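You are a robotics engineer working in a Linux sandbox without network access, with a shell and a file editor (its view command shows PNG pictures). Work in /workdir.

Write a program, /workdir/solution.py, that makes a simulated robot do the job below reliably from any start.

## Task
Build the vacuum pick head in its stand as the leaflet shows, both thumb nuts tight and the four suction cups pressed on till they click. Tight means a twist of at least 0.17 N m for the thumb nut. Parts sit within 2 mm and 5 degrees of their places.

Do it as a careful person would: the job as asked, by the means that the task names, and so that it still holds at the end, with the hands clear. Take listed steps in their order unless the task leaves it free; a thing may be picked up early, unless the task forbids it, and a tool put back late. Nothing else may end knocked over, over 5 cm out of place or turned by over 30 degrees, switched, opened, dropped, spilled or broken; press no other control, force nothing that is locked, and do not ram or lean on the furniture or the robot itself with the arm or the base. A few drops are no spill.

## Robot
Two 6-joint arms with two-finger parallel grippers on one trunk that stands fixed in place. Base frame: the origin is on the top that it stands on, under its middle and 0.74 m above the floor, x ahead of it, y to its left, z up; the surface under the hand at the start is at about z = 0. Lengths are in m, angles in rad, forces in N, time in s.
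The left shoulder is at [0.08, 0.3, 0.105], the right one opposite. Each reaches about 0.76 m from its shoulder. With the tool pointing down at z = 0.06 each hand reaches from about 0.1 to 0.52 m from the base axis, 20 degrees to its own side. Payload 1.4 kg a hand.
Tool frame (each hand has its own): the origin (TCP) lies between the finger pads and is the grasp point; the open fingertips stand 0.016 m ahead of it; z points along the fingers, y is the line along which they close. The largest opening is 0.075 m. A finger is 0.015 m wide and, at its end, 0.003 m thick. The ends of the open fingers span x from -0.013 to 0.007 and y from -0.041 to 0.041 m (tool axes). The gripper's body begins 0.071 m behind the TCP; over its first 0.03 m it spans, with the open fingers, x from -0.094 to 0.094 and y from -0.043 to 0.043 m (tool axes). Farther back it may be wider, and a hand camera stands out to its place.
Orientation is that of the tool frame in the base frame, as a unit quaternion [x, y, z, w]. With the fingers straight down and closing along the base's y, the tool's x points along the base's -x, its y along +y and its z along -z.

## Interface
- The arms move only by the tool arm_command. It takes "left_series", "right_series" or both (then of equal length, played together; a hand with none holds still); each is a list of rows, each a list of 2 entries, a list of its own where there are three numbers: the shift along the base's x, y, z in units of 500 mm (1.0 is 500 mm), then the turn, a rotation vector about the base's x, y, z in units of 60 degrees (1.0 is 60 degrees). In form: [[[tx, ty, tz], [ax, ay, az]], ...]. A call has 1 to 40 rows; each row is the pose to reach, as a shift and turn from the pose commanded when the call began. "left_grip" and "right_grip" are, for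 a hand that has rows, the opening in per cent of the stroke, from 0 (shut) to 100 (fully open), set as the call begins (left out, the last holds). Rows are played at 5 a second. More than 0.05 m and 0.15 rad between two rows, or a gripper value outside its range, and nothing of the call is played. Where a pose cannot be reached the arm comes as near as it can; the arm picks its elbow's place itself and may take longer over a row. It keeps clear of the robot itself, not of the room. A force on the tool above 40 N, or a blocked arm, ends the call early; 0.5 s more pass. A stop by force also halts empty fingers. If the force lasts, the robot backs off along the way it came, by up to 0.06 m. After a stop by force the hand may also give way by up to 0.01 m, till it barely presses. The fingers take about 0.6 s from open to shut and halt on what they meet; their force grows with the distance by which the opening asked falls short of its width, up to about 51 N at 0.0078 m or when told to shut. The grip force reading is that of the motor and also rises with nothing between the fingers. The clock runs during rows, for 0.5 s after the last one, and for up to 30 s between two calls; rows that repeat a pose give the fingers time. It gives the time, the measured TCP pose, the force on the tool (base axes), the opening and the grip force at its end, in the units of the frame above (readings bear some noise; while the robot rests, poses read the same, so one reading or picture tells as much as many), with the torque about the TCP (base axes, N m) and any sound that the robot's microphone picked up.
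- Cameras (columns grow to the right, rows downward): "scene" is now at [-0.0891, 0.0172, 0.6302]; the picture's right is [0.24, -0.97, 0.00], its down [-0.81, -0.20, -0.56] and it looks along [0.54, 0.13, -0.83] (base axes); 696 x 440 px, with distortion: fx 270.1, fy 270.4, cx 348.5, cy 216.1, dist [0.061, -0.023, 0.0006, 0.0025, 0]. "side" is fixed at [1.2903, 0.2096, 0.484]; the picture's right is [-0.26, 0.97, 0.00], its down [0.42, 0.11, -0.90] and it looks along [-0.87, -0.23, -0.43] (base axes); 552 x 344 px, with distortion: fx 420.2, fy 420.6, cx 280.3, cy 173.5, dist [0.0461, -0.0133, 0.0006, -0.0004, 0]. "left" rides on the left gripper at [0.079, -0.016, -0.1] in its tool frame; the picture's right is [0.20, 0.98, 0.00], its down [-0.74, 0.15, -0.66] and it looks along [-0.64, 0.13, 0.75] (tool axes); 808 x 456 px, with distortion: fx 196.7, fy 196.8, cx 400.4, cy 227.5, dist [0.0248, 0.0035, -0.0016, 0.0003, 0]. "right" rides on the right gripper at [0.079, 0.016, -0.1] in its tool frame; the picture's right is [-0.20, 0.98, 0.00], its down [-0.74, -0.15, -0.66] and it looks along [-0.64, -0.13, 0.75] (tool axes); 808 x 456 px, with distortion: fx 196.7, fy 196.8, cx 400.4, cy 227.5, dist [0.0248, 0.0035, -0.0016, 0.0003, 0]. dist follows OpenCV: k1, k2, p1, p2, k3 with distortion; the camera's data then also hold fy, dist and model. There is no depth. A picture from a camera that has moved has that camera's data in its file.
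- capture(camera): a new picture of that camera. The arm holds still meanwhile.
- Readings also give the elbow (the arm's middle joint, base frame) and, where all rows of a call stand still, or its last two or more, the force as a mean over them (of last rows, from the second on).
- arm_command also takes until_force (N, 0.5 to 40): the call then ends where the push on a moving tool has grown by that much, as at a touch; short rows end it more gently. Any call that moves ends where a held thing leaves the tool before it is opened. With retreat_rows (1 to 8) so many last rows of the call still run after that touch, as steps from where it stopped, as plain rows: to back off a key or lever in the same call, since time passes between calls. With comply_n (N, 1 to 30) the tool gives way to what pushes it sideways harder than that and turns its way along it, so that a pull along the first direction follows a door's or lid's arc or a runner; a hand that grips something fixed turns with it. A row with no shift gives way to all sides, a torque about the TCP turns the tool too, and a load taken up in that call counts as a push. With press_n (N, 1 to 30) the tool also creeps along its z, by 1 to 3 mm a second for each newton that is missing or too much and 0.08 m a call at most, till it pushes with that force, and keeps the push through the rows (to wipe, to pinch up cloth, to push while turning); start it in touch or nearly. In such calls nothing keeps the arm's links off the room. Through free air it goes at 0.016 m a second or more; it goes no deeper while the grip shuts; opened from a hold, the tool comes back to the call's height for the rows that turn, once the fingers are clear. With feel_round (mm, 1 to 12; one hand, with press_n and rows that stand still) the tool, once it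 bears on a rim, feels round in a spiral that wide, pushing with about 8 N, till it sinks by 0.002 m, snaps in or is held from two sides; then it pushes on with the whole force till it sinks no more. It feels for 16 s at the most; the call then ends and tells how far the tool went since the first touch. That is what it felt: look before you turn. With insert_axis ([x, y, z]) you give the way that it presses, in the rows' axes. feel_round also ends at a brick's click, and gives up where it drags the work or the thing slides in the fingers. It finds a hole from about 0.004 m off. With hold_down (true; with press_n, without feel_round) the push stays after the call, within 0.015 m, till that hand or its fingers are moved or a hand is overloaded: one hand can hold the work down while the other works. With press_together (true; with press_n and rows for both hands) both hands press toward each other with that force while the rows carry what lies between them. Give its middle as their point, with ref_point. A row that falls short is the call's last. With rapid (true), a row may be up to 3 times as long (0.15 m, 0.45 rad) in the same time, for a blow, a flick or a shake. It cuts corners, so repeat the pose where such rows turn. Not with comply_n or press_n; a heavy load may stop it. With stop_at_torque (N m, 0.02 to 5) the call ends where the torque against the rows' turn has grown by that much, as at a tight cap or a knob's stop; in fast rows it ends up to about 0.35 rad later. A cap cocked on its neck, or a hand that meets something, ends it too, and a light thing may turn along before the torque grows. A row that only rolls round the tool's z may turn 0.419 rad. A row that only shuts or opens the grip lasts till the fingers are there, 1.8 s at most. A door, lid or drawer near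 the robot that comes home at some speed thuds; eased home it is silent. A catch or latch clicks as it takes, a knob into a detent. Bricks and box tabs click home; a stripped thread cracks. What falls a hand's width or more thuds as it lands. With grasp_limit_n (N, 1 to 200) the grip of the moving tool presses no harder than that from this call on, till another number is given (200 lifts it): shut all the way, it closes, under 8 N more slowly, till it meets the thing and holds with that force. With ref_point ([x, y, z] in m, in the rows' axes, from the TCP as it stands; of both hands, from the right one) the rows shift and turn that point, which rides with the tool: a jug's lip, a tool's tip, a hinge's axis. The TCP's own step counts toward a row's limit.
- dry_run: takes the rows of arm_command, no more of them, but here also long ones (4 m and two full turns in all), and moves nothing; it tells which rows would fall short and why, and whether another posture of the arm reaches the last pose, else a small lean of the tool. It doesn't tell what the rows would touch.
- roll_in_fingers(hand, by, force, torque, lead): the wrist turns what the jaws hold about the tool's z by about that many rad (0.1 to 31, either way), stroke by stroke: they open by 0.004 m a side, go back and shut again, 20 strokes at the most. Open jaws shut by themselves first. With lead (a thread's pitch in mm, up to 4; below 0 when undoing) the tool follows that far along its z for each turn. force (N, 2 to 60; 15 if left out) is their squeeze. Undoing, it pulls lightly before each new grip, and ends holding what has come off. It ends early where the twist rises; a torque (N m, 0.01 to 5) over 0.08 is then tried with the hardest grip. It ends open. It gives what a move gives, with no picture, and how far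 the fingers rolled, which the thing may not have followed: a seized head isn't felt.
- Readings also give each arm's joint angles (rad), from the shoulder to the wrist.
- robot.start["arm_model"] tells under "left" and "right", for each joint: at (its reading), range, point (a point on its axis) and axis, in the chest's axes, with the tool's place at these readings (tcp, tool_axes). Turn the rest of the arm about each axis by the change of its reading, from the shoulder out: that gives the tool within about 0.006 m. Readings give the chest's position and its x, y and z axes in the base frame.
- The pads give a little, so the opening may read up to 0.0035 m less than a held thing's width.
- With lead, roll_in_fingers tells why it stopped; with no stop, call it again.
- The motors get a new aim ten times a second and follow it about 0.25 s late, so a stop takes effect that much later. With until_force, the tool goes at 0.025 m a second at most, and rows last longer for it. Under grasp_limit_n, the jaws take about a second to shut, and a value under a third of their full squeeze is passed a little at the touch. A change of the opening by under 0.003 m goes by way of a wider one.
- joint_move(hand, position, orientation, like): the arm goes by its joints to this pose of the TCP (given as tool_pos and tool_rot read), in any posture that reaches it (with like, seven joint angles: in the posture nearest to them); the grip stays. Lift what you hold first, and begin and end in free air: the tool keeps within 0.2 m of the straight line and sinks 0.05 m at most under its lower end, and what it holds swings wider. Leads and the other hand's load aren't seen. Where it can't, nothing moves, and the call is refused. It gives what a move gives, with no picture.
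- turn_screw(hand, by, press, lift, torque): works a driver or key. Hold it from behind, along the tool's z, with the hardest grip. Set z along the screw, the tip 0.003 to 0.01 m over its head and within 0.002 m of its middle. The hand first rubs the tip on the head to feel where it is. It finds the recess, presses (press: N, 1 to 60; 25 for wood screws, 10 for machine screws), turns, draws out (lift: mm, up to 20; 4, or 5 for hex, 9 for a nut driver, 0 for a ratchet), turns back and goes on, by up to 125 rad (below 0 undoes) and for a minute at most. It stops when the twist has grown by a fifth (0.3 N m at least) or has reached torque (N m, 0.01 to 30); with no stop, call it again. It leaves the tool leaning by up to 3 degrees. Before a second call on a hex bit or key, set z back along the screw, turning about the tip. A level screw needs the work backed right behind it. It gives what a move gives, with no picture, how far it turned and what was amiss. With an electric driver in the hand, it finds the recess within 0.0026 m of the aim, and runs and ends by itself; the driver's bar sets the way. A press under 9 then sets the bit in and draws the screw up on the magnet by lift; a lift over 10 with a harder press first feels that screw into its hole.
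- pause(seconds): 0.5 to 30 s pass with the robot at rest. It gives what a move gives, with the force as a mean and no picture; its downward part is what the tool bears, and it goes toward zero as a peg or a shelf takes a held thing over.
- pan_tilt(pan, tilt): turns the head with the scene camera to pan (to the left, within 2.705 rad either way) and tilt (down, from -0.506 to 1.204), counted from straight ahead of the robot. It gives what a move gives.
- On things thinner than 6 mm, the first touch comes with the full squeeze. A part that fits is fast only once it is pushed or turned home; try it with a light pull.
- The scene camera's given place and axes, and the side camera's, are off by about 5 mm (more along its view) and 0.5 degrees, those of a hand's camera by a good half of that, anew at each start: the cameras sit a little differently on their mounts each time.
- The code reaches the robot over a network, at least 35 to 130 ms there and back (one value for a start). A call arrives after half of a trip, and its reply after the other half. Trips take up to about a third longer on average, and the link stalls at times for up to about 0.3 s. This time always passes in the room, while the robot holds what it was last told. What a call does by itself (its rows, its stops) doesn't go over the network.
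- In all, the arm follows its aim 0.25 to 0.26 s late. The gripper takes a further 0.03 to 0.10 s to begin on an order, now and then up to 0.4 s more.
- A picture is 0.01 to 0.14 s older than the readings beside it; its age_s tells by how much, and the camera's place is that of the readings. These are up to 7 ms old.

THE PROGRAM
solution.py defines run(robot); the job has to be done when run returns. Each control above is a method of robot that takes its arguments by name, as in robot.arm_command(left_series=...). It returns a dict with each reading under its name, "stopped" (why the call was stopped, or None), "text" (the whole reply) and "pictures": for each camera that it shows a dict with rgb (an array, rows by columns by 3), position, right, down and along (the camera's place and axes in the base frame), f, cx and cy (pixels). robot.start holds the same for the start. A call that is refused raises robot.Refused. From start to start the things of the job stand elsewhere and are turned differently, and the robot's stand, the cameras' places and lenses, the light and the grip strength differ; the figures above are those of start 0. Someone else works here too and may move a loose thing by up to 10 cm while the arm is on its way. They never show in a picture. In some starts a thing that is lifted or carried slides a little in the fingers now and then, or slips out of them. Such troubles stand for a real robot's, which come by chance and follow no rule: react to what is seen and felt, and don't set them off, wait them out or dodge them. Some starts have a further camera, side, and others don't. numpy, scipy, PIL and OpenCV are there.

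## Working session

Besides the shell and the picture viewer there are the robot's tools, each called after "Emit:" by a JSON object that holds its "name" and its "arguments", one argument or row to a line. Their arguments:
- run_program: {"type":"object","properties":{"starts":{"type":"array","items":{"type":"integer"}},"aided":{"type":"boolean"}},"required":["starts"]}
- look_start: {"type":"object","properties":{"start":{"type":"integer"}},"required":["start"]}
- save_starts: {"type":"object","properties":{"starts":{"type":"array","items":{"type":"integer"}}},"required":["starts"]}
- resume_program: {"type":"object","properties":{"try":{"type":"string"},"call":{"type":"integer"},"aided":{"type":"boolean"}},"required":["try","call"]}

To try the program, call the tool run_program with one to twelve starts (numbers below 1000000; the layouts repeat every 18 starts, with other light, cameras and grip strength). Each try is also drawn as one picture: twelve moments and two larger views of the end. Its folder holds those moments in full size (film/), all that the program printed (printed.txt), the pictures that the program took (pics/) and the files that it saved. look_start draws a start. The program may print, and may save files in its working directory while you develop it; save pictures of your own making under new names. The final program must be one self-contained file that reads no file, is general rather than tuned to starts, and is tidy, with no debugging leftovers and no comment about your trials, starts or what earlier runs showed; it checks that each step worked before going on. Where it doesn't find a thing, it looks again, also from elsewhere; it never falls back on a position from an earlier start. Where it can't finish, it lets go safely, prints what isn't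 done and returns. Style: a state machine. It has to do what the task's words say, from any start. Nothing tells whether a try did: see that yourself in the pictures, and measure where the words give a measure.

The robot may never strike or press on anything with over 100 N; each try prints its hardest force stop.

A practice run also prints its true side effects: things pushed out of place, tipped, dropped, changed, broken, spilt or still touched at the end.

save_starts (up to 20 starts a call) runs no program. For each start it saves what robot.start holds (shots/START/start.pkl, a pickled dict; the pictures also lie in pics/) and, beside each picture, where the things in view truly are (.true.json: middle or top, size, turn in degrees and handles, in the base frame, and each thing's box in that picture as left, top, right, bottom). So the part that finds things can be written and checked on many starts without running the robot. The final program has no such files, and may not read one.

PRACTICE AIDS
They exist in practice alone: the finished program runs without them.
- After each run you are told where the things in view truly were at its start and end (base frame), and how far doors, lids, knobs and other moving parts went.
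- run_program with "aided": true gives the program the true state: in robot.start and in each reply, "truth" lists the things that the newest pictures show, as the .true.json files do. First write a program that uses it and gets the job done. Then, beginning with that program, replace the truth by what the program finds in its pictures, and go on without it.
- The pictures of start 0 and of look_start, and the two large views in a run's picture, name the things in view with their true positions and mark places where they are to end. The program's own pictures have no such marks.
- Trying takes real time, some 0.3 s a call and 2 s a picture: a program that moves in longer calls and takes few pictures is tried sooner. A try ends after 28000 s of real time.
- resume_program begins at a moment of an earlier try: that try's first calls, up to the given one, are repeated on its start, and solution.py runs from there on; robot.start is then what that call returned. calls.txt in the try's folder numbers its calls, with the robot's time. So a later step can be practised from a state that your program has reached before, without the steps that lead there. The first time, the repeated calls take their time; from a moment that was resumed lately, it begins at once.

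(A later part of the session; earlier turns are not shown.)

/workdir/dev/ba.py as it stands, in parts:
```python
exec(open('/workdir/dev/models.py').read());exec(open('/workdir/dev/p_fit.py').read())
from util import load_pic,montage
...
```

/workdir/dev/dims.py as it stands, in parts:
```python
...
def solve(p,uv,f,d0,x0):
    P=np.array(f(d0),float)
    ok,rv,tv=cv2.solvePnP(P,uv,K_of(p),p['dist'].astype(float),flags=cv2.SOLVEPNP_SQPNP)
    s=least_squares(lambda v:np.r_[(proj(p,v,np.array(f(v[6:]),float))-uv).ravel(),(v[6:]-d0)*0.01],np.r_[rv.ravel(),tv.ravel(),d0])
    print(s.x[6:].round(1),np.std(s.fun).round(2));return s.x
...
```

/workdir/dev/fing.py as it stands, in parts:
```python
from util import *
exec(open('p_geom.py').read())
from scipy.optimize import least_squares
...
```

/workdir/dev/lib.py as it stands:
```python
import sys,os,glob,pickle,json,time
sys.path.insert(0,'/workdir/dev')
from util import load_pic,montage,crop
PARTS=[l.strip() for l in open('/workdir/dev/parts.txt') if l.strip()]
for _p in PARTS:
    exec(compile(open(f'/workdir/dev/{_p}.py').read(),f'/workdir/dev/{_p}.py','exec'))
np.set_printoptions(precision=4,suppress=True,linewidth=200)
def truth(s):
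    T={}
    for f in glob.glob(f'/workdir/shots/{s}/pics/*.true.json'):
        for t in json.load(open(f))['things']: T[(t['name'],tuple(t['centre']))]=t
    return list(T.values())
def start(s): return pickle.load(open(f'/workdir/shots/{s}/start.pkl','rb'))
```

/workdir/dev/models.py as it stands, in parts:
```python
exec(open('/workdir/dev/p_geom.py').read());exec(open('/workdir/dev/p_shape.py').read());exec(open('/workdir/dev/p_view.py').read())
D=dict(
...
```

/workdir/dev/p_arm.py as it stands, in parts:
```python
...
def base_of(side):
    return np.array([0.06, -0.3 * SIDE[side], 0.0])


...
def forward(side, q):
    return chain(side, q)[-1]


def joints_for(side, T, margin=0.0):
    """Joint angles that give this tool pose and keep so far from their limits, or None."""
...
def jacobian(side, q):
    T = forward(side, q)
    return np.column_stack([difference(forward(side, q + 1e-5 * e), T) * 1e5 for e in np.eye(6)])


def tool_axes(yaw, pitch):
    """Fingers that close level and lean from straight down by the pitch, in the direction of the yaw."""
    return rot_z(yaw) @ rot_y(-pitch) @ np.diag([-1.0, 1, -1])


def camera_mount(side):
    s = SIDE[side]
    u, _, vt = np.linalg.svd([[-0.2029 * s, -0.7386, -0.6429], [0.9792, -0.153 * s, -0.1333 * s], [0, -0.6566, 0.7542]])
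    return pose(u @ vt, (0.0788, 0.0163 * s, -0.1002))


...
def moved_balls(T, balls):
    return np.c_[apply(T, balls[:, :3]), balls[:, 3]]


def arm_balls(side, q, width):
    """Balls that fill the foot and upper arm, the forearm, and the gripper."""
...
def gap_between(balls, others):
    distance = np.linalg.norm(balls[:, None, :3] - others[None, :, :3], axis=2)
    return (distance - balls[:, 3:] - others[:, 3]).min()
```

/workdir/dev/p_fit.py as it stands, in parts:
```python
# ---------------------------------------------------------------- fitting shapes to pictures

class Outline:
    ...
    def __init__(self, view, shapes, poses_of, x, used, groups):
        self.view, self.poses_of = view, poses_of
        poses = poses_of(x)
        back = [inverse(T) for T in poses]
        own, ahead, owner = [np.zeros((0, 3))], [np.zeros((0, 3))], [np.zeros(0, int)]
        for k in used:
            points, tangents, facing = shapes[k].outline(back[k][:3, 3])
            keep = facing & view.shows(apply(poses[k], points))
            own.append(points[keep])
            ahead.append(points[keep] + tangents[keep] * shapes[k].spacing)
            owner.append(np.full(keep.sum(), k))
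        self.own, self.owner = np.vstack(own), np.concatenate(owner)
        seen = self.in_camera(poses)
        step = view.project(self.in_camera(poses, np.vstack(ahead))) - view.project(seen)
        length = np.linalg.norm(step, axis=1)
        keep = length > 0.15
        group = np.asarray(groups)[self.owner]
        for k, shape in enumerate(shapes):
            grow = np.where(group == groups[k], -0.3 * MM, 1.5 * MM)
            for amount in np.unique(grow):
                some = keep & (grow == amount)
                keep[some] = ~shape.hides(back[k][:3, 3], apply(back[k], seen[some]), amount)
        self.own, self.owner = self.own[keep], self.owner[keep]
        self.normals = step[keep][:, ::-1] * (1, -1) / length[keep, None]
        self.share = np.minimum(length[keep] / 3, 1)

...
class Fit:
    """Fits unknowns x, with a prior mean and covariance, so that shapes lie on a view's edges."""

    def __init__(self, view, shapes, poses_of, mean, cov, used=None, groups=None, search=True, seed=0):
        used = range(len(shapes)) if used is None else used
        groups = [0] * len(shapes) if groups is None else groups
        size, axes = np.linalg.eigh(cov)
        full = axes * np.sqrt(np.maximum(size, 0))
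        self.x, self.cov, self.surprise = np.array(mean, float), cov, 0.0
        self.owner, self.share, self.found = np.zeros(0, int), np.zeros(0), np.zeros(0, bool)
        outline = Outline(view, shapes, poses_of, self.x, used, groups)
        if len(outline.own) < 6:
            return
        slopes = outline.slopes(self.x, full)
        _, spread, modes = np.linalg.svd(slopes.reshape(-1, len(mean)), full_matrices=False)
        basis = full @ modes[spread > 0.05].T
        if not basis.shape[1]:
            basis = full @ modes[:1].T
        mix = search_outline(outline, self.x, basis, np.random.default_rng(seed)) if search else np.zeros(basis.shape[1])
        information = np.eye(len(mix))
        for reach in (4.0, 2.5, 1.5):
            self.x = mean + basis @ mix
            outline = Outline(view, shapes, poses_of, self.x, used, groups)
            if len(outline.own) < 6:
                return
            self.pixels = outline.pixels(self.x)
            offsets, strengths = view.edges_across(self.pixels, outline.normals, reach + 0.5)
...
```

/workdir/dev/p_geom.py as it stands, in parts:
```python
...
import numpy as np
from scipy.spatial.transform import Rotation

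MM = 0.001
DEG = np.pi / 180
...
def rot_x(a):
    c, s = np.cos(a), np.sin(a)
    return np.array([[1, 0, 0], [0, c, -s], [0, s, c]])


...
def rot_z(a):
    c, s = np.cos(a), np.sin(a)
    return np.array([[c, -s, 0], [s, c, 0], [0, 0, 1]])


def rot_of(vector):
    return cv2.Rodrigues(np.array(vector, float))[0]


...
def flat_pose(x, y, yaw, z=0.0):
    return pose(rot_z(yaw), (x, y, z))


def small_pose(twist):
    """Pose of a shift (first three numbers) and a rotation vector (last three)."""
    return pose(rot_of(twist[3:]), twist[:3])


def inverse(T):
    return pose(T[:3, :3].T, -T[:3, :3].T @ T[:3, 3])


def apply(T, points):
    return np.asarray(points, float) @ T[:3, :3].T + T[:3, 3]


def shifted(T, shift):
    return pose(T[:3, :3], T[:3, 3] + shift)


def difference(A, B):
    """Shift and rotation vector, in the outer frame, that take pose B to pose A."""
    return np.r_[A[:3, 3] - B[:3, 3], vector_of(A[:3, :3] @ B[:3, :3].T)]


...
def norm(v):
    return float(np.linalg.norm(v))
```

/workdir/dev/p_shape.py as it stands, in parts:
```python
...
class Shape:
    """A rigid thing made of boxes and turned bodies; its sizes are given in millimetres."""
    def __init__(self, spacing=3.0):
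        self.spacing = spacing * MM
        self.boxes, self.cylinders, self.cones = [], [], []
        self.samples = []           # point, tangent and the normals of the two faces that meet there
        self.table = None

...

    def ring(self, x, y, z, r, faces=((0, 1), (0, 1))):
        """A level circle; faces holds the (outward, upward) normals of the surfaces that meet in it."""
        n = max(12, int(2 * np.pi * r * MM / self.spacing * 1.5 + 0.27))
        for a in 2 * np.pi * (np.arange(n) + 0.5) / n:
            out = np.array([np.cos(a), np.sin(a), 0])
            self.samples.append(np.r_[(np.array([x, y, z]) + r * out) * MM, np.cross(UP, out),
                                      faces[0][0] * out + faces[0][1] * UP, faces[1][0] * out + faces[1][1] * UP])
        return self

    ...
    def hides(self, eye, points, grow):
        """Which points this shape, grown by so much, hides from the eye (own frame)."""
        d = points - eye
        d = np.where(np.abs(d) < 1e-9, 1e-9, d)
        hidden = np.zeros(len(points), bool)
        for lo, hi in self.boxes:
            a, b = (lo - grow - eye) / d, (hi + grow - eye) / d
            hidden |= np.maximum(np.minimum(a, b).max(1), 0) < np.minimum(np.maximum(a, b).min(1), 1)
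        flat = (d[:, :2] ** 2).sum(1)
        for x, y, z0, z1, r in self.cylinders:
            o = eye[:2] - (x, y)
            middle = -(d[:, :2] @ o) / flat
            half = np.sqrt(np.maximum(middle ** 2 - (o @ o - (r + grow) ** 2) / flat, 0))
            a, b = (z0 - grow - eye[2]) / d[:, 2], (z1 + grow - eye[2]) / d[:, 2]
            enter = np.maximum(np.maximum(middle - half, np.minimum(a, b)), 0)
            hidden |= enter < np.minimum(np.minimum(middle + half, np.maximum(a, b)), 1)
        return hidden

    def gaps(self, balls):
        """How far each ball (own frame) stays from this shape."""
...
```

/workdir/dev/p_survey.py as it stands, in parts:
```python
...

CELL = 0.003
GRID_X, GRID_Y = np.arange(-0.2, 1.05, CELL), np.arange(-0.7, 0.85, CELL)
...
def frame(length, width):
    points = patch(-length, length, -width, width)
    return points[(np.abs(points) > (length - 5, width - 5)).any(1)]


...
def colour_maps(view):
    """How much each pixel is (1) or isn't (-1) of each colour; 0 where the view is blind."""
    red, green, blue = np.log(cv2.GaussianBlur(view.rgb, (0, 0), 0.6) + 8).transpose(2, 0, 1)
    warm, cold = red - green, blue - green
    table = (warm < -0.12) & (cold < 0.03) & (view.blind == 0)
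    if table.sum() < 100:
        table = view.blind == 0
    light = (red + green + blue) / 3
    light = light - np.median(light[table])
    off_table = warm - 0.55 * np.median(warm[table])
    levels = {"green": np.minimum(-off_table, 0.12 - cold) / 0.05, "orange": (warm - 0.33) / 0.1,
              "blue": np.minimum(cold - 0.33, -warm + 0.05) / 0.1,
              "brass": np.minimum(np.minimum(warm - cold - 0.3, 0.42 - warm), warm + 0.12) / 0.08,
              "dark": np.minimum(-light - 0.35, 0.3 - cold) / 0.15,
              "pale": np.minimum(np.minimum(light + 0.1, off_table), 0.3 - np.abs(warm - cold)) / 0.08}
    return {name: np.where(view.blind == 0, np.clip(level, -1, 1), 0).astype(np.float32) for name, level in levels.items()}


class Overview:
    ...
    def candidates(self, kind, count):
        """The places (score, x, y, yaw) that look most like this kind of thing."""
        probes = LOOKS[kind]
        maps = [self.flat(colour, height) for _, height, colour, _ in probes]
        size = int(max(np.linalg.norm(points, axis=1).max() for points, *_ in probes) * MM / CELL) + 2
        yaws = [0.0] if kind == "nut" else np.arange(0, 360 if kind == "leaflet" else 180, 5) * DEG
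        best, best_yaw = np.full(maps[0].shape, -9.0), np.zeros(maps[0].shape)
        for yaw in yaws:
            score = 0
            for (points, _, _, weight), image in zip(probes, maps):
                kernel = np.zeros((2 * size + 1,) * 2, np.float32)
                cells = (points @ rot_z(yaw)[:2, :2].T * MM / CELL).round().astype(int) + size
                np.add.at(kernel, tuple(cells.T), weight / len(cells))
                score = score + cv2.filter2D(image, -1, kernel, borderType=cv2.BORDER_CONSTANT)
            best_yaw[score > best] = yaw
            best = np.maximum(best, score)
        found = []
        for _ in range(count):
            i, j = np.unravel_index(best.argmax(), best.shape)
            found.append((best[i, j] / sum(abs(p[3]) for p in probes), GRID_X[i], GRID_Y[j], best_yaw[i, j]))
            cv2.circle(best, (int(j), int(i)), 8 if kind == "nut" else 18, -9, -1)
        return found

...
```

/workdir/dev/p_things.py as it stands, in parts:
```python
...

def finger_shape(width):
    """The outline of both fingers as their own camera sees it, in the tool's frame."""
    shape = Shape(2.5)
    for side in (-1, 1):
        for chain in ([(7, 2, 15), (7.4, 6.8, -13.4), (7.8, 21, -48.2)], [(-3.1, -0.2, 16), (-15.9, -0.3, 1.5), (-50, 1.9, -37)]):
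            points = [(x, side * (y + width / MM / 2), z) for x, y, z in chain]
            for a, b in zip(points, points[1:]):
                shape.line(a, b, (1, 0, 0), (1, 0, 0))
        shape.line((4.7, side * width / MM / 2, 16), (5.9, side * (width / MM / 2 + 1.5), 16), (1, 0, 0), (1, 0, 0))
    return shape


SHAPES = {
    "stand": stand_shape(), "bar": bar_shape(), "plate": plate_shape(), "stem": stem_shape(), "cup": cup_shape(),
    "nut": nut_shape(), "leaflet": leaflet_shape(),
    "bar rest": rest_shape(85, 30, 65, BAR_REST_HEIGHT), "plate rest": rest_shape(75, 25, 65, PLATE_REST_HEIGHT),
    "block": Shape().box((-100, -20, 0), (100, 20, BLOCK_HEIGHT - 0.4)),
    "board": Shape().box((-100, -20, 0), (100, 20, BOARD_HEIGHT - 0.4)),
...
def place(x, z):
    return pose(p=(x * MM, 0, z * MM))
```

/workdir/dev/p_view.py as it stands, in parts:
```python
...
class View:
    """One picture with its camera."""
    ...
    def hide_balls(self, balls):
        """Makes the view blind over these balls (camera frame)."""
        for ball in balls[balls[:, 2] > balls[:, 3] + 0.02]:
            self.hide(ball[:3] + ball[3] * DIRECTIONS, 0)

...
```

```bash
cd /workdir/dev; python3 - <<'EOF'
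s=open('p_shape.py').read()
s=s.replace("self.boxes, self.cylinders, self.cones = [], [], []","self.boxes, self.cylinders, self.cones, self.hulls = [], [], [], []")
s=s.replace('''    def ring(self''','''    def hull(self, points):
        """A convex body that only serves to hide other things."""
        self.hulls.append(np.unique(ConvexHull(np.array(points) * MM).equations.round(6), axis=0))
        return self

    def ring(self''')
s=s.replace('''        flat = (d[:, :2] ** 2).sum(1)
''','''        for planes in self.hulls:
            rate = d @ planes[:, :3].T
            at = (grow - planes[:, :3] @ eye - planes[:, 3]) / np.where(np.abs(rate) < 1e-9, 1e-9, rate)
            hidden |= np.where(rate < 0, at, 0).max(1) < np.where(rate < 0, 1, np.minimum(at, 1)).min(1)
        flat = (d[:, :2] ** 2).sum(1)
''')
open('p_shape.py','w').write(s)
s=open('p_geom.py').read()
s=s.replace("from scipy.spatial.transform","from scipy.spatial import ConvexHull\nfrom scipy.spatial.transform")
open('p_geom.py','w').write(s)
s=open('p_things.py').read()
a=s.index('def finger_shape');b=s.index('SHAPES = {')
s=s[:a]+'''def gripper_shape(width):
    """The gripper in the tool's frame, with the outline that its own camera sees of the fingers."""
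    shape = Shape(2.5).hull([(x, y, z) for x in (-90, 9) for y in (-62, 62) for z in (-60, -100)])
    shape.hull([(x, y, z) for x in (-80, -8) for y in (-36, 36) for z in (-90, -200)])
    tip = [(7, 0, 16), (-3.1, 0, 16), (7, 2, 15.5), (-3.1, 1.5, 15.5), (-15.9, 0, 1.5), (-15.9, 3, 1.5)]
    knee = [(7.4, 0, -13.4), (7.4, 6.8, -13.4), (-29, 0, -13.4), (-29, 4, -13.4)]
    root = [(7.8, 0, -48.2), (7.8, 21.5, -48.2), (8, 0, -66), (8, 24, -66), (-78, 0, -66), (-78, 24, -66)]
    for side in (-1, 1):
        def spread(points):
            return [(x, side * (y + width / MM / 2), z) for x, y, z in points]
        shape.hull(spread(tip + knee)).hull(spread(knee + root))
        for edge in ([(7, 2, 15), (7.4, 6.8, -13.4), (7.8, 21, -48.2)], [(-3.1, -0.2, 16), (-15.9, -0.3, 1.5), (-50, 1.9, -37)],
                     [(4.7, 0, 16), (5.9, 1.5, 16)]):
            for a, b in zip(spread(edge), spread(edge[1:])):
                shape.line(a, b, (1, 0, 0), (1, 0, 0))
    return shape


'''+s[b:]
open('p_things.py','w').write(s)
s=open('p_fit.py').read()
s=s.replace('''    """Fits unknowns x, with a prior mean and covariance, so that shapes lie on a view's edges."""

    def __init__(self, view, shapes, poses_of, mean, cov, used=None, groups=None, search=True, seed=0):
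''','''    """Fits unknowns x, with a prior mean and covariance, so that shapes lie on a view's edges.

    `active` lists the unknowns that the poses depend on; the others follow by their correlation."""

    def __init__(self, view, shapes, poses_of, mean, cov, used=None, groups=None, active=None, seed=0):
''')
s=s.replace('''        size, axes = np.linalg.eigh(cov)
        full = axes * np.sqrt(np.maximum(size, 0))
''','''        active = np.arange(len(mean)) if active is None else active
        size, axes = np.linalg.eigh(cov[np.ix_(active, active)])
        full = cov[:, active] @ axes[:, size > 1e-10] / np.sqrt(size[size > 1e-10])
''')
s=s.replace("slopes.reshape(-1, len(mean))","slopes.reshape(-1, full.shape[1])")
s=s.replace("np.random.default_rng(seed)) if search else np.zeros(basis.shape[1])","np.random.default_rng(seed))")
s=s.replace('''grow = np.where(group == groups[k], -0.3 * MM, 1.5 * MM)''','''grow = np.where(group == groups[k], -0.5 * MM, 1.2 * MM)''')
open('p_fit.py','w').write(s)
s=open('p_survey.py').read()
s=s.replace("CELL = 0.003","CELL = 0.004").replace("180, 5) * DEG","180, 6) * DEG").replace("8 if kind == \"nut\" else 18","6 if kind == \"nut\" else 15").replace("-light - 0.35","-light - 0.2")
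open('p_survey.py','w').write(s)
EOF
cat > p_world.py <<'EOF'

# ---------------------------------------------------------------- what is believed about the world

def spread_of(shift, turn, height=None, tilt=None):
    """Standard deviations of a pose's six errors, from millimetres and degrees."""
    height, tilt = shift if height is None else height, turn if tilt is None else tilt
    return np.array([shift * MM, shift * MM, height * MM, tilt * DEG, tilt * DEG, turn * DEG])


class Belief:
    """Mean and covariance of all the small errors: those of the arms, the cameras and the things' places."""

    def __init__(self):
        self.x, self.cov = np.zeros(0), np.zeros((0, 0))

    def add(self, spread):
        slot = len(self.x) + np.arange(len(spread))
        self.x, self.cov = np.pad(self.x, (0, len(spread))), np.pad(self.cov, (0, len(spread)))
        self.loosen(slot, spread)
        return slot

    def loosen(self, slot, spread):
        self.cov[slot, slot] += np.square(spread)

    def fade(self, slot, keep, spread):
        """Keeps only this share of what is known of these errors, whose usual size is the spread."""
        self.x[slot] *= keep
        self.cov[slot, :] *= keep
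        self.cov[:, slot] *= keep
        self.loosen(slot, np.sqrt(1 - keep ** 2) * np.asarray(spread))


class Thing:
    """A thing that stands on the table (no parent), lies on another thing or is held by a hand."""

    def __init__(self, belief, kind, parent, local, spread):
        self.belief, self.kind, self.slot = belief, kind, belief.add(np.zeros(6))
        self.put(parent, local, spread)

    @property
    def shape(self):
        return SHAPES[self.kind]

    def put(self, parent, local, spread):
        self.parent, self.local = parent, local
        self.belief.fade(self.slot, 0, spread)

    def pose_on_parent(self, x=None):
        return self.local @ small_pose((self.belief.x if x is None else x)[self.slot])

    def pose(self, x=None):
        local = self.pose_on_parent(x)
        return local if self.parent is None else self.parent.pose(x) @ local

    def root(self):
        return self.parent.root() if isinstance(self.parent, Thing) else self

    def balls(self):
        """Balls that fill the thing, in its own frame."""
        balls = [(x, y, z, r) for x, y, z0, z1, r in self.shape.cylinders for z in np.linspace(min(z0 + r, z1), max(z1 - r, z0), 3)]
        for lo, hi in self.shape.boxes:
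            r = min(hi - lo) / 2
            balls += [(x, y, lo[2] + r, r) for x in np.linspace(lo[0] + r, hi[0] - r, 12) for y in (lo[1] + r, hi[1] - r)]
        return np.array(balls)


class World:
    """The things and the hands, and what the pictures tell about their places."""

    def __init__(self, robot):
        self.robot, self.belief, self.things = robot, Belief(), []
        self.reply = robot.start
        self.hands = {side: Hand(self, side) for side in SIDE}

    def all(self, kind):
        return [thing for thing in self.things if thing.kind == kind]

    def one(self, kind):
        return next(iter(self.all(kind)), None)

    def add(self, kind, parent, local, spread):
        self.things.append(Thing(self.belief, kind, parent, local, spread))
        return self.things[-1]

    def other(self, hand):
        return self.hands["left" if hand.side == "right" else "right"]

    def call(self, name, **arguments):
        self.reply = getattr(self.robot, name)(**arguments)
        for hand in self.hands.values():
            hand.read(self.reply)
        return self.reply

    def view(self, camera):
        return View(self.robot.capture(camera=camera)["pictures"][camera])

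    def hide_robot(self, view, camera, but=None):
        for hand in self.hands.values():
            balls = arm_balls(hand.side, hand.q, hand.width)
            view.hide_balls(moved_balls(inverse(camera), balls[0] if hand is but else np.vstack(balls)))
        view.hide_balls(moved_balls(inverse(camera), MAST_BALLS))

    def look(self, hand):
        """Takes a picture with the hand's camera and corrects the belief by it."""
        view = self.view(hand.side)
        hand.read_camera(view)
        self.hide_robot(view, hand.camera(), but=hand)
        return Sight(self, hand, view)

    def solids(self, but=()):
        """The things that stand still, for working out clearances."""
        return [(thing.shape, inverse(thing.pose()), 0.3 if thing.kind == "leaflet" else 0.15)
                for thing in self.things if thing not in but and not isinstance(thing.parent, Hand)]


class Sight:
    """One picture of a hand's camera, fitted to the things near it."""

    def __init__(self, world, hand, view):
        self.view, belief = view, world.belief
        eye = hand.camera()[:3, 3]
        self.things = [t for t in world.things if norm(t.pose()[:3, 3] - eye) < 0.5 and t.parent is not world.other(hand)]
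        shapes = [thing.shape for thing in self.things] + [gripper_shape(hand.width)]
        used = [k for k, thing in enumerate(self.things) if thing.kind != "leaflet"]
        groups = [world.things.index(thing.root()) for thing in self.things] + [-1]
        slots = [hand.slots]
        for thing in self.things:
            while isinstance(thing, Thing):
                slots.append(thing.slot)
                thing = thing.parent

        def poses_of(x):
            tool = inverse(hand.mount(x))
            known = {hand: tool, None: tool @ inverse(hand.pose(x))}

            def seen(thing):
                if thing not in known:
                    known[thing] = seen(thing.parent) @ thing.pose_on_parent(x)
                return known[thing]
            return [seen(thing) for thing in self.things] + [tool]

        self.fit = Fit(view, shapes, poses_of, belief.x, belief.cov, used, groups, np.unique(np.concatenate(slots)))
        belief.x, belief.cov = self.fit.x, self.fit.cov

    def support(self, *things):
        """The share of these things' outline that was found, and the number of points in view."""
        share, found = self.fit.support([k for k, thing in enumerate(self.things) if thing in things])
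        return share, found / max(share, 1e-6)

EOF
cat > p_hand.py <<'EOF'

# ---------------------------------------------------------------- moving a hand

OFFSET_SPREAD = np.array([0.012, 0.012, 0.012, 0.03, 0.035, 0.06])      # of the motors' zeros
WANDER_SPREAD = np.array([0.0012, 0.001, 0.001, 0.003, 0.002, 0.002])   # of what changes with the posture
BACKLASH = np.array([0.002, 0, 0, 0, 0.002, 0.0025])
FRICTION_LAG = np.array([0.009, 0.02, 0.014, 0.015, 0.014, 0.014])


class Lag:
    """How far each soft joint's aim must lead it: a bias from its load, and friction against its motion."""

    def __init__(self):
        self.state = np.c_[np.zeros(6), FRICTION_LAG]
        self.cov = np.tile(np.diag([0.006, 0.003]) ** 2, (6, 1, 1))

    def lead(self, direction):
        return self.state[:, 0] + self.state[:, 1] * direction

    def direction(self, lead):
        return np.clip((lead - self.state[:, 0]) / self.state[:, 1], -1, 1)

    def loosen(self, bias, friction=0.0):
        self.cov[:, 0, 0] += np.square(bias)
        self.cov[:, 1, 1] += np.square(friction)

    def learn(self, lead, direction, slid):
        """Takes in the lead that is left after a free move."""
        for j in range(6):
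            side = direction[j] if slid[j] else np.sign(lead[j] - self.state[j, 0])
            row = np.array([1, side])
            miss = lead[j] - row @ self.state[j]
            if slid[j] or miss * side > 0:
                gain = self.cov[j] @ row / (row @ self.cov[j] @ row + 0.002 ** 2)
                self.state[j] += gain * miss
                self.cov[j] -= np.outer(gain, row @ self.cov[j])
        self.state[:, 1] = np.clip(self.state[:, 1], 0.4 * FRICTION_LAG, 2.5 * FRICTION_LAG)


class Hand:
    """One arm: where it truly is, and moves that make up for its soft joints."""

    def __init__(self, world, side):
        self.world, self.side, belief = world, side, world.belief
        self.foot_slot = belief.add(spread_of(3, 0.1, 2, 0.5))
        self.offset_slot, self.wander_slot = belief.add(OFFSET_SPREAD), belief.add(WANDER_SPREAD)
        self.mount_slot = belief.add(spread_of(2.3, 0.25))
        self.slots = np.r_[self.foot_slot, self.offset_slot, self.wander_slot, self.mount_slot]
        self.nominal_mount = camera_mount(side)
        self.q, self.slack = np.delete(world.reply[side + "_joint angles"], 2), np.zeros(6)
        self.aim, self.lag, self.held = self.q.copy(), Lag(), None
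        self.read(world.reply)

    # Where it is.

    def read(self, reply):
        self.width, self.force = reply[self.side + "_width"], np.array(reply[self.side + "_contact_force"])
        q = np.delete(reply[self.side + "_joint angles"], 2)
        J = jacobian(self.side, q)[:3]
        miss = reply[self.side + "_tool_pos"] - forward(self.side, q)[:3, 3]
        self.set_joints(q + J.T @ np.linalg.solve(J @ J.T + 0.01 * np.eye(3), miss))

    def read_camera(self, view):
        q = joints_for(self.side, view.told @ inverse(self.nominal_mount), -0.1)
        if q is not None and np.abs(q - self.q).max() < 0.05:
            self.set_joints(q)

    def set_joints(self, q):
        step, belief = np.abs(q - self.q).max(), self.world.belief
        self.slack = np.clip(self.slack - (q - self.q), -BACKLASH, BACKLASH)
        belief.fade(self.wander_slot, np.exp(-step / 0.1), WANDER_SPREAD)
        belief.loosen(self.offset_slot, 0.3 * WANDER_SPREAD * np.sqrt(step))
        self.lag.loosen(0.006 * np.sqrt(step), 0.003 * np.sqrt(step))
        self.q = q

    def errors(self, x):
        x = self.world.belief.x if x is None else x
        base = pose(p=base_of(self.side))
        return base @ small_pose(x[self.foot_slot]) @ inverse(base), x[self.offset_slot] + x[self.wander_slot]

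    def pose(self, x=None):
        foot, offsets = self.errors(x)
        return foot @ forward(self.side, self.q + self.slack + offsets)

    def pose_at(self, q):
        foot, offsets = self.errors(None)
        return foot @ forward(self.side, q + offsets)

    def joints_to(self, T, margin=0.02):
        """The readings at which the tool truly has this pose, or None."""
        foot, offsets = self.errors(None)
        q = joints_for(self.side, inverse(foot) @ T, margin - 0.1)
        if q is None or (q - offsets < LOW + margin).any() or (q - offsets > HIGH - margin).any() or q[2] < 0.3 + 2 * margin:
            return None
        return q - offsets

    def mount(self, x=None):
        return self.nominal_mount @ small_pose((self.world.belief.x if x is None else x)[self.mount_slot])

    def camera(self):
        return self.pose() @ self.mount()

    def calibrate(self, view):
        """Finds how the camera sits on the gripper from the outline of the open fingers."""
        belief = self.world.belief
        fit = Fit(view, [gripper_shape(self.width)], lambda x: [inverse(self.mount(x))], belief.x, belief.cov,
                  active=self.mount_slot)
        if fit.support()[0] > 0.7:
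            belief.x, belief.cov = fit.x, fit.cov
        return fit.support()[0] > 0.7

    # How it moves.

    def take_command(self):
        """Makes the pose that the arm is commanded to known exactly."""
        T = forward(self.side, self.q)
        self.aim = self.q.copy()
        self.world.call("joint_move", hand=self.side, position=T[:3, 3].tolist(),
                        orientation=Rotation.from_matrix(T[:3, :3]).as_quat().tolist(), like=np.insert(self.q, 2, 0).tolist())

    def send(self, aims, width=None, **options):
        """Plays these aims of the joints as rows; says whether all of them were played."""
        rows, last = [], self.aim
        for aim in aims:
            aim = np.clip(aim, LOW + 0.005, HIGH - 0.005)
            aim[2] = max(aim[2], 0.27)
            step = difference(forward(self.side, aim), forward(self.side, last))
            count = int(max(norm(step[:3]) / 0.042, norm(step[3:]) / 0.13)) + 1
            rows += list(np.linspace(last, aim, count + 1)[1:])
            last = aim
        if width is not None:
            options[self.side + "_grip"] = float(np.clip(100 * width / STROKE, 0, 100))
        for first in range(0, len(rows), 40):
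            start, chunk = forward(self.side, self.aim), rows[first:first + 40]
            steps = [difference(forward(self.side, aim), start) for aim in chunk]
            options[self.side + "_series"] = [[(s[:3] / 0.5).tolist(), (s[3:] / (60 * DEG)).tolist()] for s in steps]
            reply = self.world.call("arm_command", **options)
            self.aim = chunk[-1]
            if reply["stopped"] or "out of reach" in reply["text"]:
                self.take_command()
                return False
        return True

    def follow(self, path, hold=2, learn=True, **options):
        """Leads the joints along a path of readings, each aim ahead of its joint by the friction."""
        start, last, aims = self.q, self.q, []
        direction = self.lag.direction(self.aim - self.q)
        travel, slack = np.zeros(6), self.slack
        for q in path:
            step = q - (last + self.slack if last is start else last)
            direction = np.clip(direction + step / 0.001, -1, 1)
            travel = np.where(step * travel >= 0, travel + step, step)
            slack = np.clip(slack - step, -BACKLASH, BACKLASH)
            aims.append(q - slack + self.lag.lead(direction))
            last = q
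        if not self.send(aims + aims[-1:] * hold, **options):
            return False
        if learn:
            slid = (np.abs(travel) > 0.004) & (np.abs(self.q - start) > 0.003)
            self.lag.learn(self.aim - self.q, np.sign(travel), slid)
        return True

    def line(self, T, speed=0.04):
        """Readings along the straight way to a true pose, or None where it leaves the reach."""
        start = self.pose()
        way = difference(T, start)
        count = int(max(norm(way[:3]) / (0.2 * speed), norm(way[3:]) / 0.1)) + 1
        path = [self.joints_to(pose(rot_of(t * way[3:]) @ start[:3, :3], start[:3, 3] + t * way[:3]), 0.0)
                for t in np.linspace(0, 1, count + 1)[1:]]
        return None if any(q is None for q in path) else path

    def move(self, T, speed=0.04, **options):
        path = self.line(T, speed)
        if path is None:
            raise Trouble("a pose is out of reach")
        return self.follow(path, **options)

    def miss(self, T, points):
        """How far these points of the tool are from where they would be at pose T."""
        return apply(self.pose(), points) - apply(T, points)

    def settle(self, T, points, tolerance, tries=4):
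        """Moves in free air till these points of the tool are within the tolerance of their places at pose T."""
        for _ in range(tries):
            if np.linalg.norm(self.miss(T, points), axis=1).max() < tolerance:
                break
            self.move(T, hold=1)
        return np.linalg.norm(self.miss(T, points), axis=1).max()

    def grip(self, width, force=200, rows=4):
        self.send([self.aim] * rows, width, grasp_limit_n=force)


class Trouble(Exception):
    """A step that didn't work."""

EOF
cat > p_plan.py <<'EOF'

# ---------------------------------------------------------------- clearances and ways

class Room:
    """What one hand has to keep clear of, as things stand now."""

    def __init__(self, hand, but=()):
        self.hand, other = hand, hand.world.other(hand)
        self.solids = hand.world.solids(but)
        self.fixed = np.vstack([MAST_BALLS, *arm_balls(other.side, other.q, other.width)])
        self.foot, self.offsets = hand.errors(None)
        leaflet = hand.world.one("leaflet")
        self.stand = None if leaflet is None else inverse(hand.world.one("stand").pose())

    def gap_to_things(self, balls):
        gap = (balls[:, 2] - balls[:, 3]).min()
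        for shape, back, size in self.solids:
            own = moved_balls(back, balls)
            near = np.linalg.norm(own[:, :3], axis=1) - own[:, 3] < size + 0.05
            if near.any():
                gap = min(gap, shape.gaps(own[near]).min() - (0.025 if size > 0.2 else 0))
        return gap

    def gap(self, q, width, load=None):
        """The least clearance at these readings; the robot's own parts and the leaflet are given more room."""
        upper, fore, gripper = (moved_balls(self.foot, b) for b in arm_balls(self.hand.side, q + self.offsets, width))
        if load is not None:
            gripper = np.vstack([gripper, moved_balls(self.hand.pose_at(q), load)])
        moving = np.vstack([upper[5:], fore, gripper])
        own = min(gap_between(gripper, upper), gap_between(moving, self.fixed))
        return min(self.gap_to_things(moving), own - 0.008)

    def way(self, start, goal, width, load=None, wanted=0.02):
        """Readings to pass on the way between two postures, or None."""
        ends = [min(wanted, self.gap(q, width, load) - 0.002) for q in (start, goal)]
        points = [self.hand.pose_at(q)[:3, 3] for q in (start, goal)]

        def free(a, b):
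            count = int(np.abs((b - a) * (1, 1, 1, 0.5, 0.4, 0.3)).max() / 0.025) + 2
            for q in np.linspace(a, b, count)[np.random.default_rng(0).permutation(count)]:
                at = self.hand.pose_at(q)[:3, 3]
                needed = min(wanted, *(end + 0.25 * max(norm(at - p) - 0.01, 0) for end, p in zip(ends, points)))
                if self.gap(q, width, load) < needed:
                    return False
            return True

        def raised(q, angle):
            return np.clip(q + angle * np.array([0, -1, 0.2, 0.3, 0, 0]), LOW + 0.05, HIGH - 0.05)

        rng = np.random.default_rng(1)
        routes = [[]] + [[raised(start, a), raised(goal, b)] for a, b in ((0.12, 0.12), (0.25, 0.25), (0.45, 0.45), (0.7, 0.7))]
        for _ in range(120):
            middle = raised(start + rng.uniform(0, 1, 6) * (goal - start) + rng.normal(0, 0.25, 6), rng.uniform(0.1, 0.8))
            routes.append([raised(start, rng.uniform(0, 0.4)), middle, raised(goal, rng.uniform(0, 0.4))])
        for route in routes:
            stops = [start, *route, goal]
            if all(free(a, b) for a, b in zip(stops, stops[1:])):
                return stops[1:]
        return None


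def travel(hand, goal, width=None, pace=0.11):
    """Takes the hand, with what it holds, to these readings by a free way."""
    load = None if hand.held is None else moved_balls(hand.held.pose_on_parent(), hand.held.balls())
    stops = Room(hand).way(hand.q, goal, max(hand.width, width or 0), load)
    if stops is None:
        raise Trouble("no free way")
    stops = np.array([hand.q, *stops])
    along = np.r_[0, np.cumsum(np.abs(np.diff(stops, axis=0) * (1.3, 1.3, 1.3, 0.9, 0.9, 0.9)).max(1) + 1e-9)]
    share = np.linspace(0, 1, int(1.25 * along[-1] / pace) + 3)[1:]
    eased = share - 0.15 * np.sin(2 * np.pi * share) * (np.abs(share - 0.5) / 0.5) ** 0.5 / 1.6
    path = np.column_stack([np.interp(eased * along[-1], along, column) for column in stops.T])
    if not hand.follow(list(path), hold=3, width=width):
        raise Trouble("the arm was stopped on its way")

EOF
printf 'p_geom\np_shape\np_view\np_fit\np_things\np_arm\np_survey\np_world\np_hand\np_plan\n' > parts.txt
cat > ckpt.py <<'EOF'
import pickle,io
G={}
def make(name):
    c=G[name];return c.__new__(c)
class P(pickle.Pickler):
    def persistent_id(s,o):
        if o is G.get('_robot'): return 'robot'
    def reducer_override(s,o):
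        n=type(o).__name__
        if G.get(n) is type(o):
            if n in('View','Sight','Fit'): return (type(None),())
            return (make,(n,),o.__dict__)
        return NotImplemented
class U(pickle.Unpickler):
    def persistent_load(s,i): return G['_robot']
def save(o,f):
    with open(f,'wb') as h: P(h).dump(o)
def load(f): return U(open(f,'rb')).load()
EOF
python3 - <<'EOF'
exec(open('/workdir/dev/lib.py').read())
class R: pass
for s in (0,3,9):
    r=R();r.start=start(s);w=World(r)
    for h in w.hands.values():
        t=time.time();print(s,h.side,h.calibrate(View(r.start['pictures'][h.side])),(w.belief.x[h.mount_slot]*1e3).round(1),(np.sqrt(np.diag(w.belief.cov))[h.mount_slot]*1e3).round(2),round(time.time()-t,2))
EOF
```

```text
0 left True [-0.8  3.4 -0.6 -2.4  0.7  1.4] [0.57 0.34 0.35 3.09 3.82 2.3 ] 0.59
0 right True [-3.3  0.2  2.2 -1.6 -1.5  0.7] [0.56 0.35 0.33 3.14 3.79 2.4 ] 0.49
3 left True [-0.8  1.9 -2.4 -0.8 -0.5 -0.7] [0.58 0.36 0.39 3.18 3.81 2.41] 0.49
3 right True [-0.2 -2.3  1.6 -0.6  1.1 -0.1] [0.56 0.37 0.36 3.37 3.77 2.51] 0.5
9 left True [ 2.6 -0.6 -0.8  1.3  0.5 -3.1] [0.57 0.35 0.35 3.14 3.75 2.39] 0.51
9 right True [ 0.7  3.1 -2.9 -0.5  1.4  1.7] [0.58 0.36 0.36 3.16 3.81 2.36] 0.5
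```

```bash
cd /workdir/dev; cat > fake.py <<'EOF'
STAND={9:(.195,.07,-90),13:(.195,.07,-90),14:(.195,.07,-90),2:(.4,.265,-135),3:(.4,.265,-135),4:(.4,.265,-135),5:(.4,.265,-135),8:(.4,.265,-135),12:(.4,.265,-135),15:(.4,.265,-135),17:(.4,.265,-135),7:(.33,.335,-135),
 0:(.52,.045,180),1:(.52,.045,180),6:(.52,.045,180),10:(.52,.045,180),11:(.47,.105,180),16:(.47,.105,180)}
LEAF={9:(.55,-.04,-90),13:(.555,0,-91),14:(.56,0.01,-82),2:(.623,-.011,224),4:(.537,-.024,224),5:(.63,.015,240),8:(.6,0,217),12:(.554,-.062,236),15:(.736,.093,237)}
class FakeRobot: pass
def fake_world(s,park=True):
    r=FakeRobot();r.start=start(s);w=World(r);z=np.zeros(6)
    def add(kind,x,y,yaw):
        t=w.add(kind,None,flat_pose(x,y,yaw*DEG),z)
        for k,a,h in LOADS[kind]: w.add(k,t,place(a,h),z)
    add('stand',*STAND[s]);N={'leaflet':'leaflet','keeper plate':'plate rest','vacuum bar':'bar rest','stem block':'block','peg board':'board','thumb nut':'nut'}
    for t in truth(s):
        if t['name'] in N: add(N[t['name']],*t['centre'][:2],t['yaw'])
    if not w.one('leaflet'): add('leaflet',*LEAF[s])
    if not w.one('board'): add('board',.215,.035,39)
    if park:
        for h in w.hands.values(): h.q=np.array([-1.0,-0.9,2.3,0.3,1.57,0])
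    return w
EOF
cat > t_reach.py <<'EOF'
exec(open('/workdir/dev/lib.py').read());exec(open('/workdir/dev/fake.py').read())
def gp(point,yaw,pitch,roll=0):
    R=rot_z(yaw)@rot_x(roll)@tool_axes(0,pitch);return pose(R,np.array(point)*MM-R@np.array([1.5+5*np.sin(pitch),0,14])*MM)
for s in map(int,sys.argv[1:]):
    w=fake_world(s);out=[]
    for kind,z,wd in(('bar',5,.05),('plate',2.5,.044)):
        p=w.one(kind);T=p.pose();res={}
        for h in w.hands.values():
            room=Room(h)
            def ok(G,wd):
                q=h.joints_to(G,.04);q2=h.joints_to(shifted(G,.035*UP),.03)
                return q is not None and q2 is not None and room.gap(q,wd)>.002
            for roll in(0,15,30):
              for x in(0,20,40,60,75,90):
                c=[pt for sx in(-1,1) for yaw in(0,np.pi) for sr in ((1,) if roll==0 else(-1,1)) for pt in range(-20,85,5) if ok(T@gp((sx*x,0,z+(roll>0)*2),yaw,pt*DEG,sr*roll*DEG),wd)]
                if c: res.setdefault((h.side[0],roll),f'x{x}:{min(c)}-{max(c)}');break
              if (h.side[0],roll) in res and x<=40: break
            if kind=='bar':
                c=[pt for sx in(-1,1) for yaw in range(0,360,20) for pt in range(0,85,5) if ok(T@gp((sx*88,0,27),yaw*DEG,pt*DEG),.025)]
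                if c: res[(h.side[0],'stud')]=f'{min(c)}-{max(c)}'
        out.append(kind+' '+' '.join(f'{k[0]}{k[1]}={v}' for k,v in res.items()))
    print(s,' | '.join(out),flush=True)
EOF
export OMP_NUM_THREADS=1 OPENBLAS_NUM_THREADS=1; time (python3 t_reach.py 9 13 14 2 3 4 5 7 8 > /tmp/a.txt 2>&1 & python3 t_reach.py 12 15 17 0 1 6 10 11 16 > /tmp/b.txt 2>&1; wait); cat /tmp/a.txt /tmp/b.txt
```

```text
9 bar l0=x0:-20-50 lstud=0-70 r0=x0:55-60 rstud=40-70 | plate l0=x0:-20-40 r0=x60:30-50 r15=x20:35-35
13 bar l0=x0:-20-50 lstud=0-70 r0=x0:50-60 rstud=35-70 | plate l0=x0:-20-50 r15=x20:55-55
14 bar l0=x0:-20-60 lstud=0-70 r15=x0:45-60 rstud=35-70 | plate l0=x0:-20-15 r0=x90:45-55 r15=x0:50-55
2 bar l0=x0:50-60 lstud=35-70 | plate l0=x20:55-55
3 bar l0=x0:40-60 lstud=25-70 | plate l0=x0:20-50
4 bar l0=x0:30-60 lstud=15-70 | plate l0=x0:15-55
5 bar l0=x0:40-60 lstud=25-70 | plate l0=x0:15-35
7 bar l0=x0:50-60 lstud=30-70 | plate l0=x0:30-55
8 bar l0=x40:55-65 lstud=40-70 | plate l0=x0:15-55
12 bar l15=x0:50-60 lstud=40-70 | plate l0=x0:5-55
15 bar l0=x0:50-60 lstud=35-70 | plate l0=x0:25-55
17 bar l30=x0:55-55 lstud=50-70 | plate l0=x0:0-55
0 bar l0=x90:60-60 l15=x60:60-65 lstud=55-70 r15=x90:60-65 rstud=60-70 | plate l0=x90:50-50 l15=x0:50-55
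1 bar l15=x60:65-65 lstud=55-70 r0=x40:55-65 rstud=50-70 | plate l30=x40:55-55
6 bar r0=x60:60-65 r15=x60:60-60 rstud=55-70 | plate l0=x40:55-55
10 bar l15=x90:60-65 lstud=60-70 r0=x40:60-65 rstud=50-70 | plate l15=x90:45-55 l30=x0:50-55
11 bar l15=x90:50-50 lstud=50-70 rstud=65-70 | plate l0=x0:45-55
16 bar l0=x60:65-65 l15=x60:60-65 lstud=60-70 r15=x90:60-65 rstud=65-70 | plate l0=x0:35-55
real	0m30.970s
user	0m56.726s
sys	0m0.267s
```

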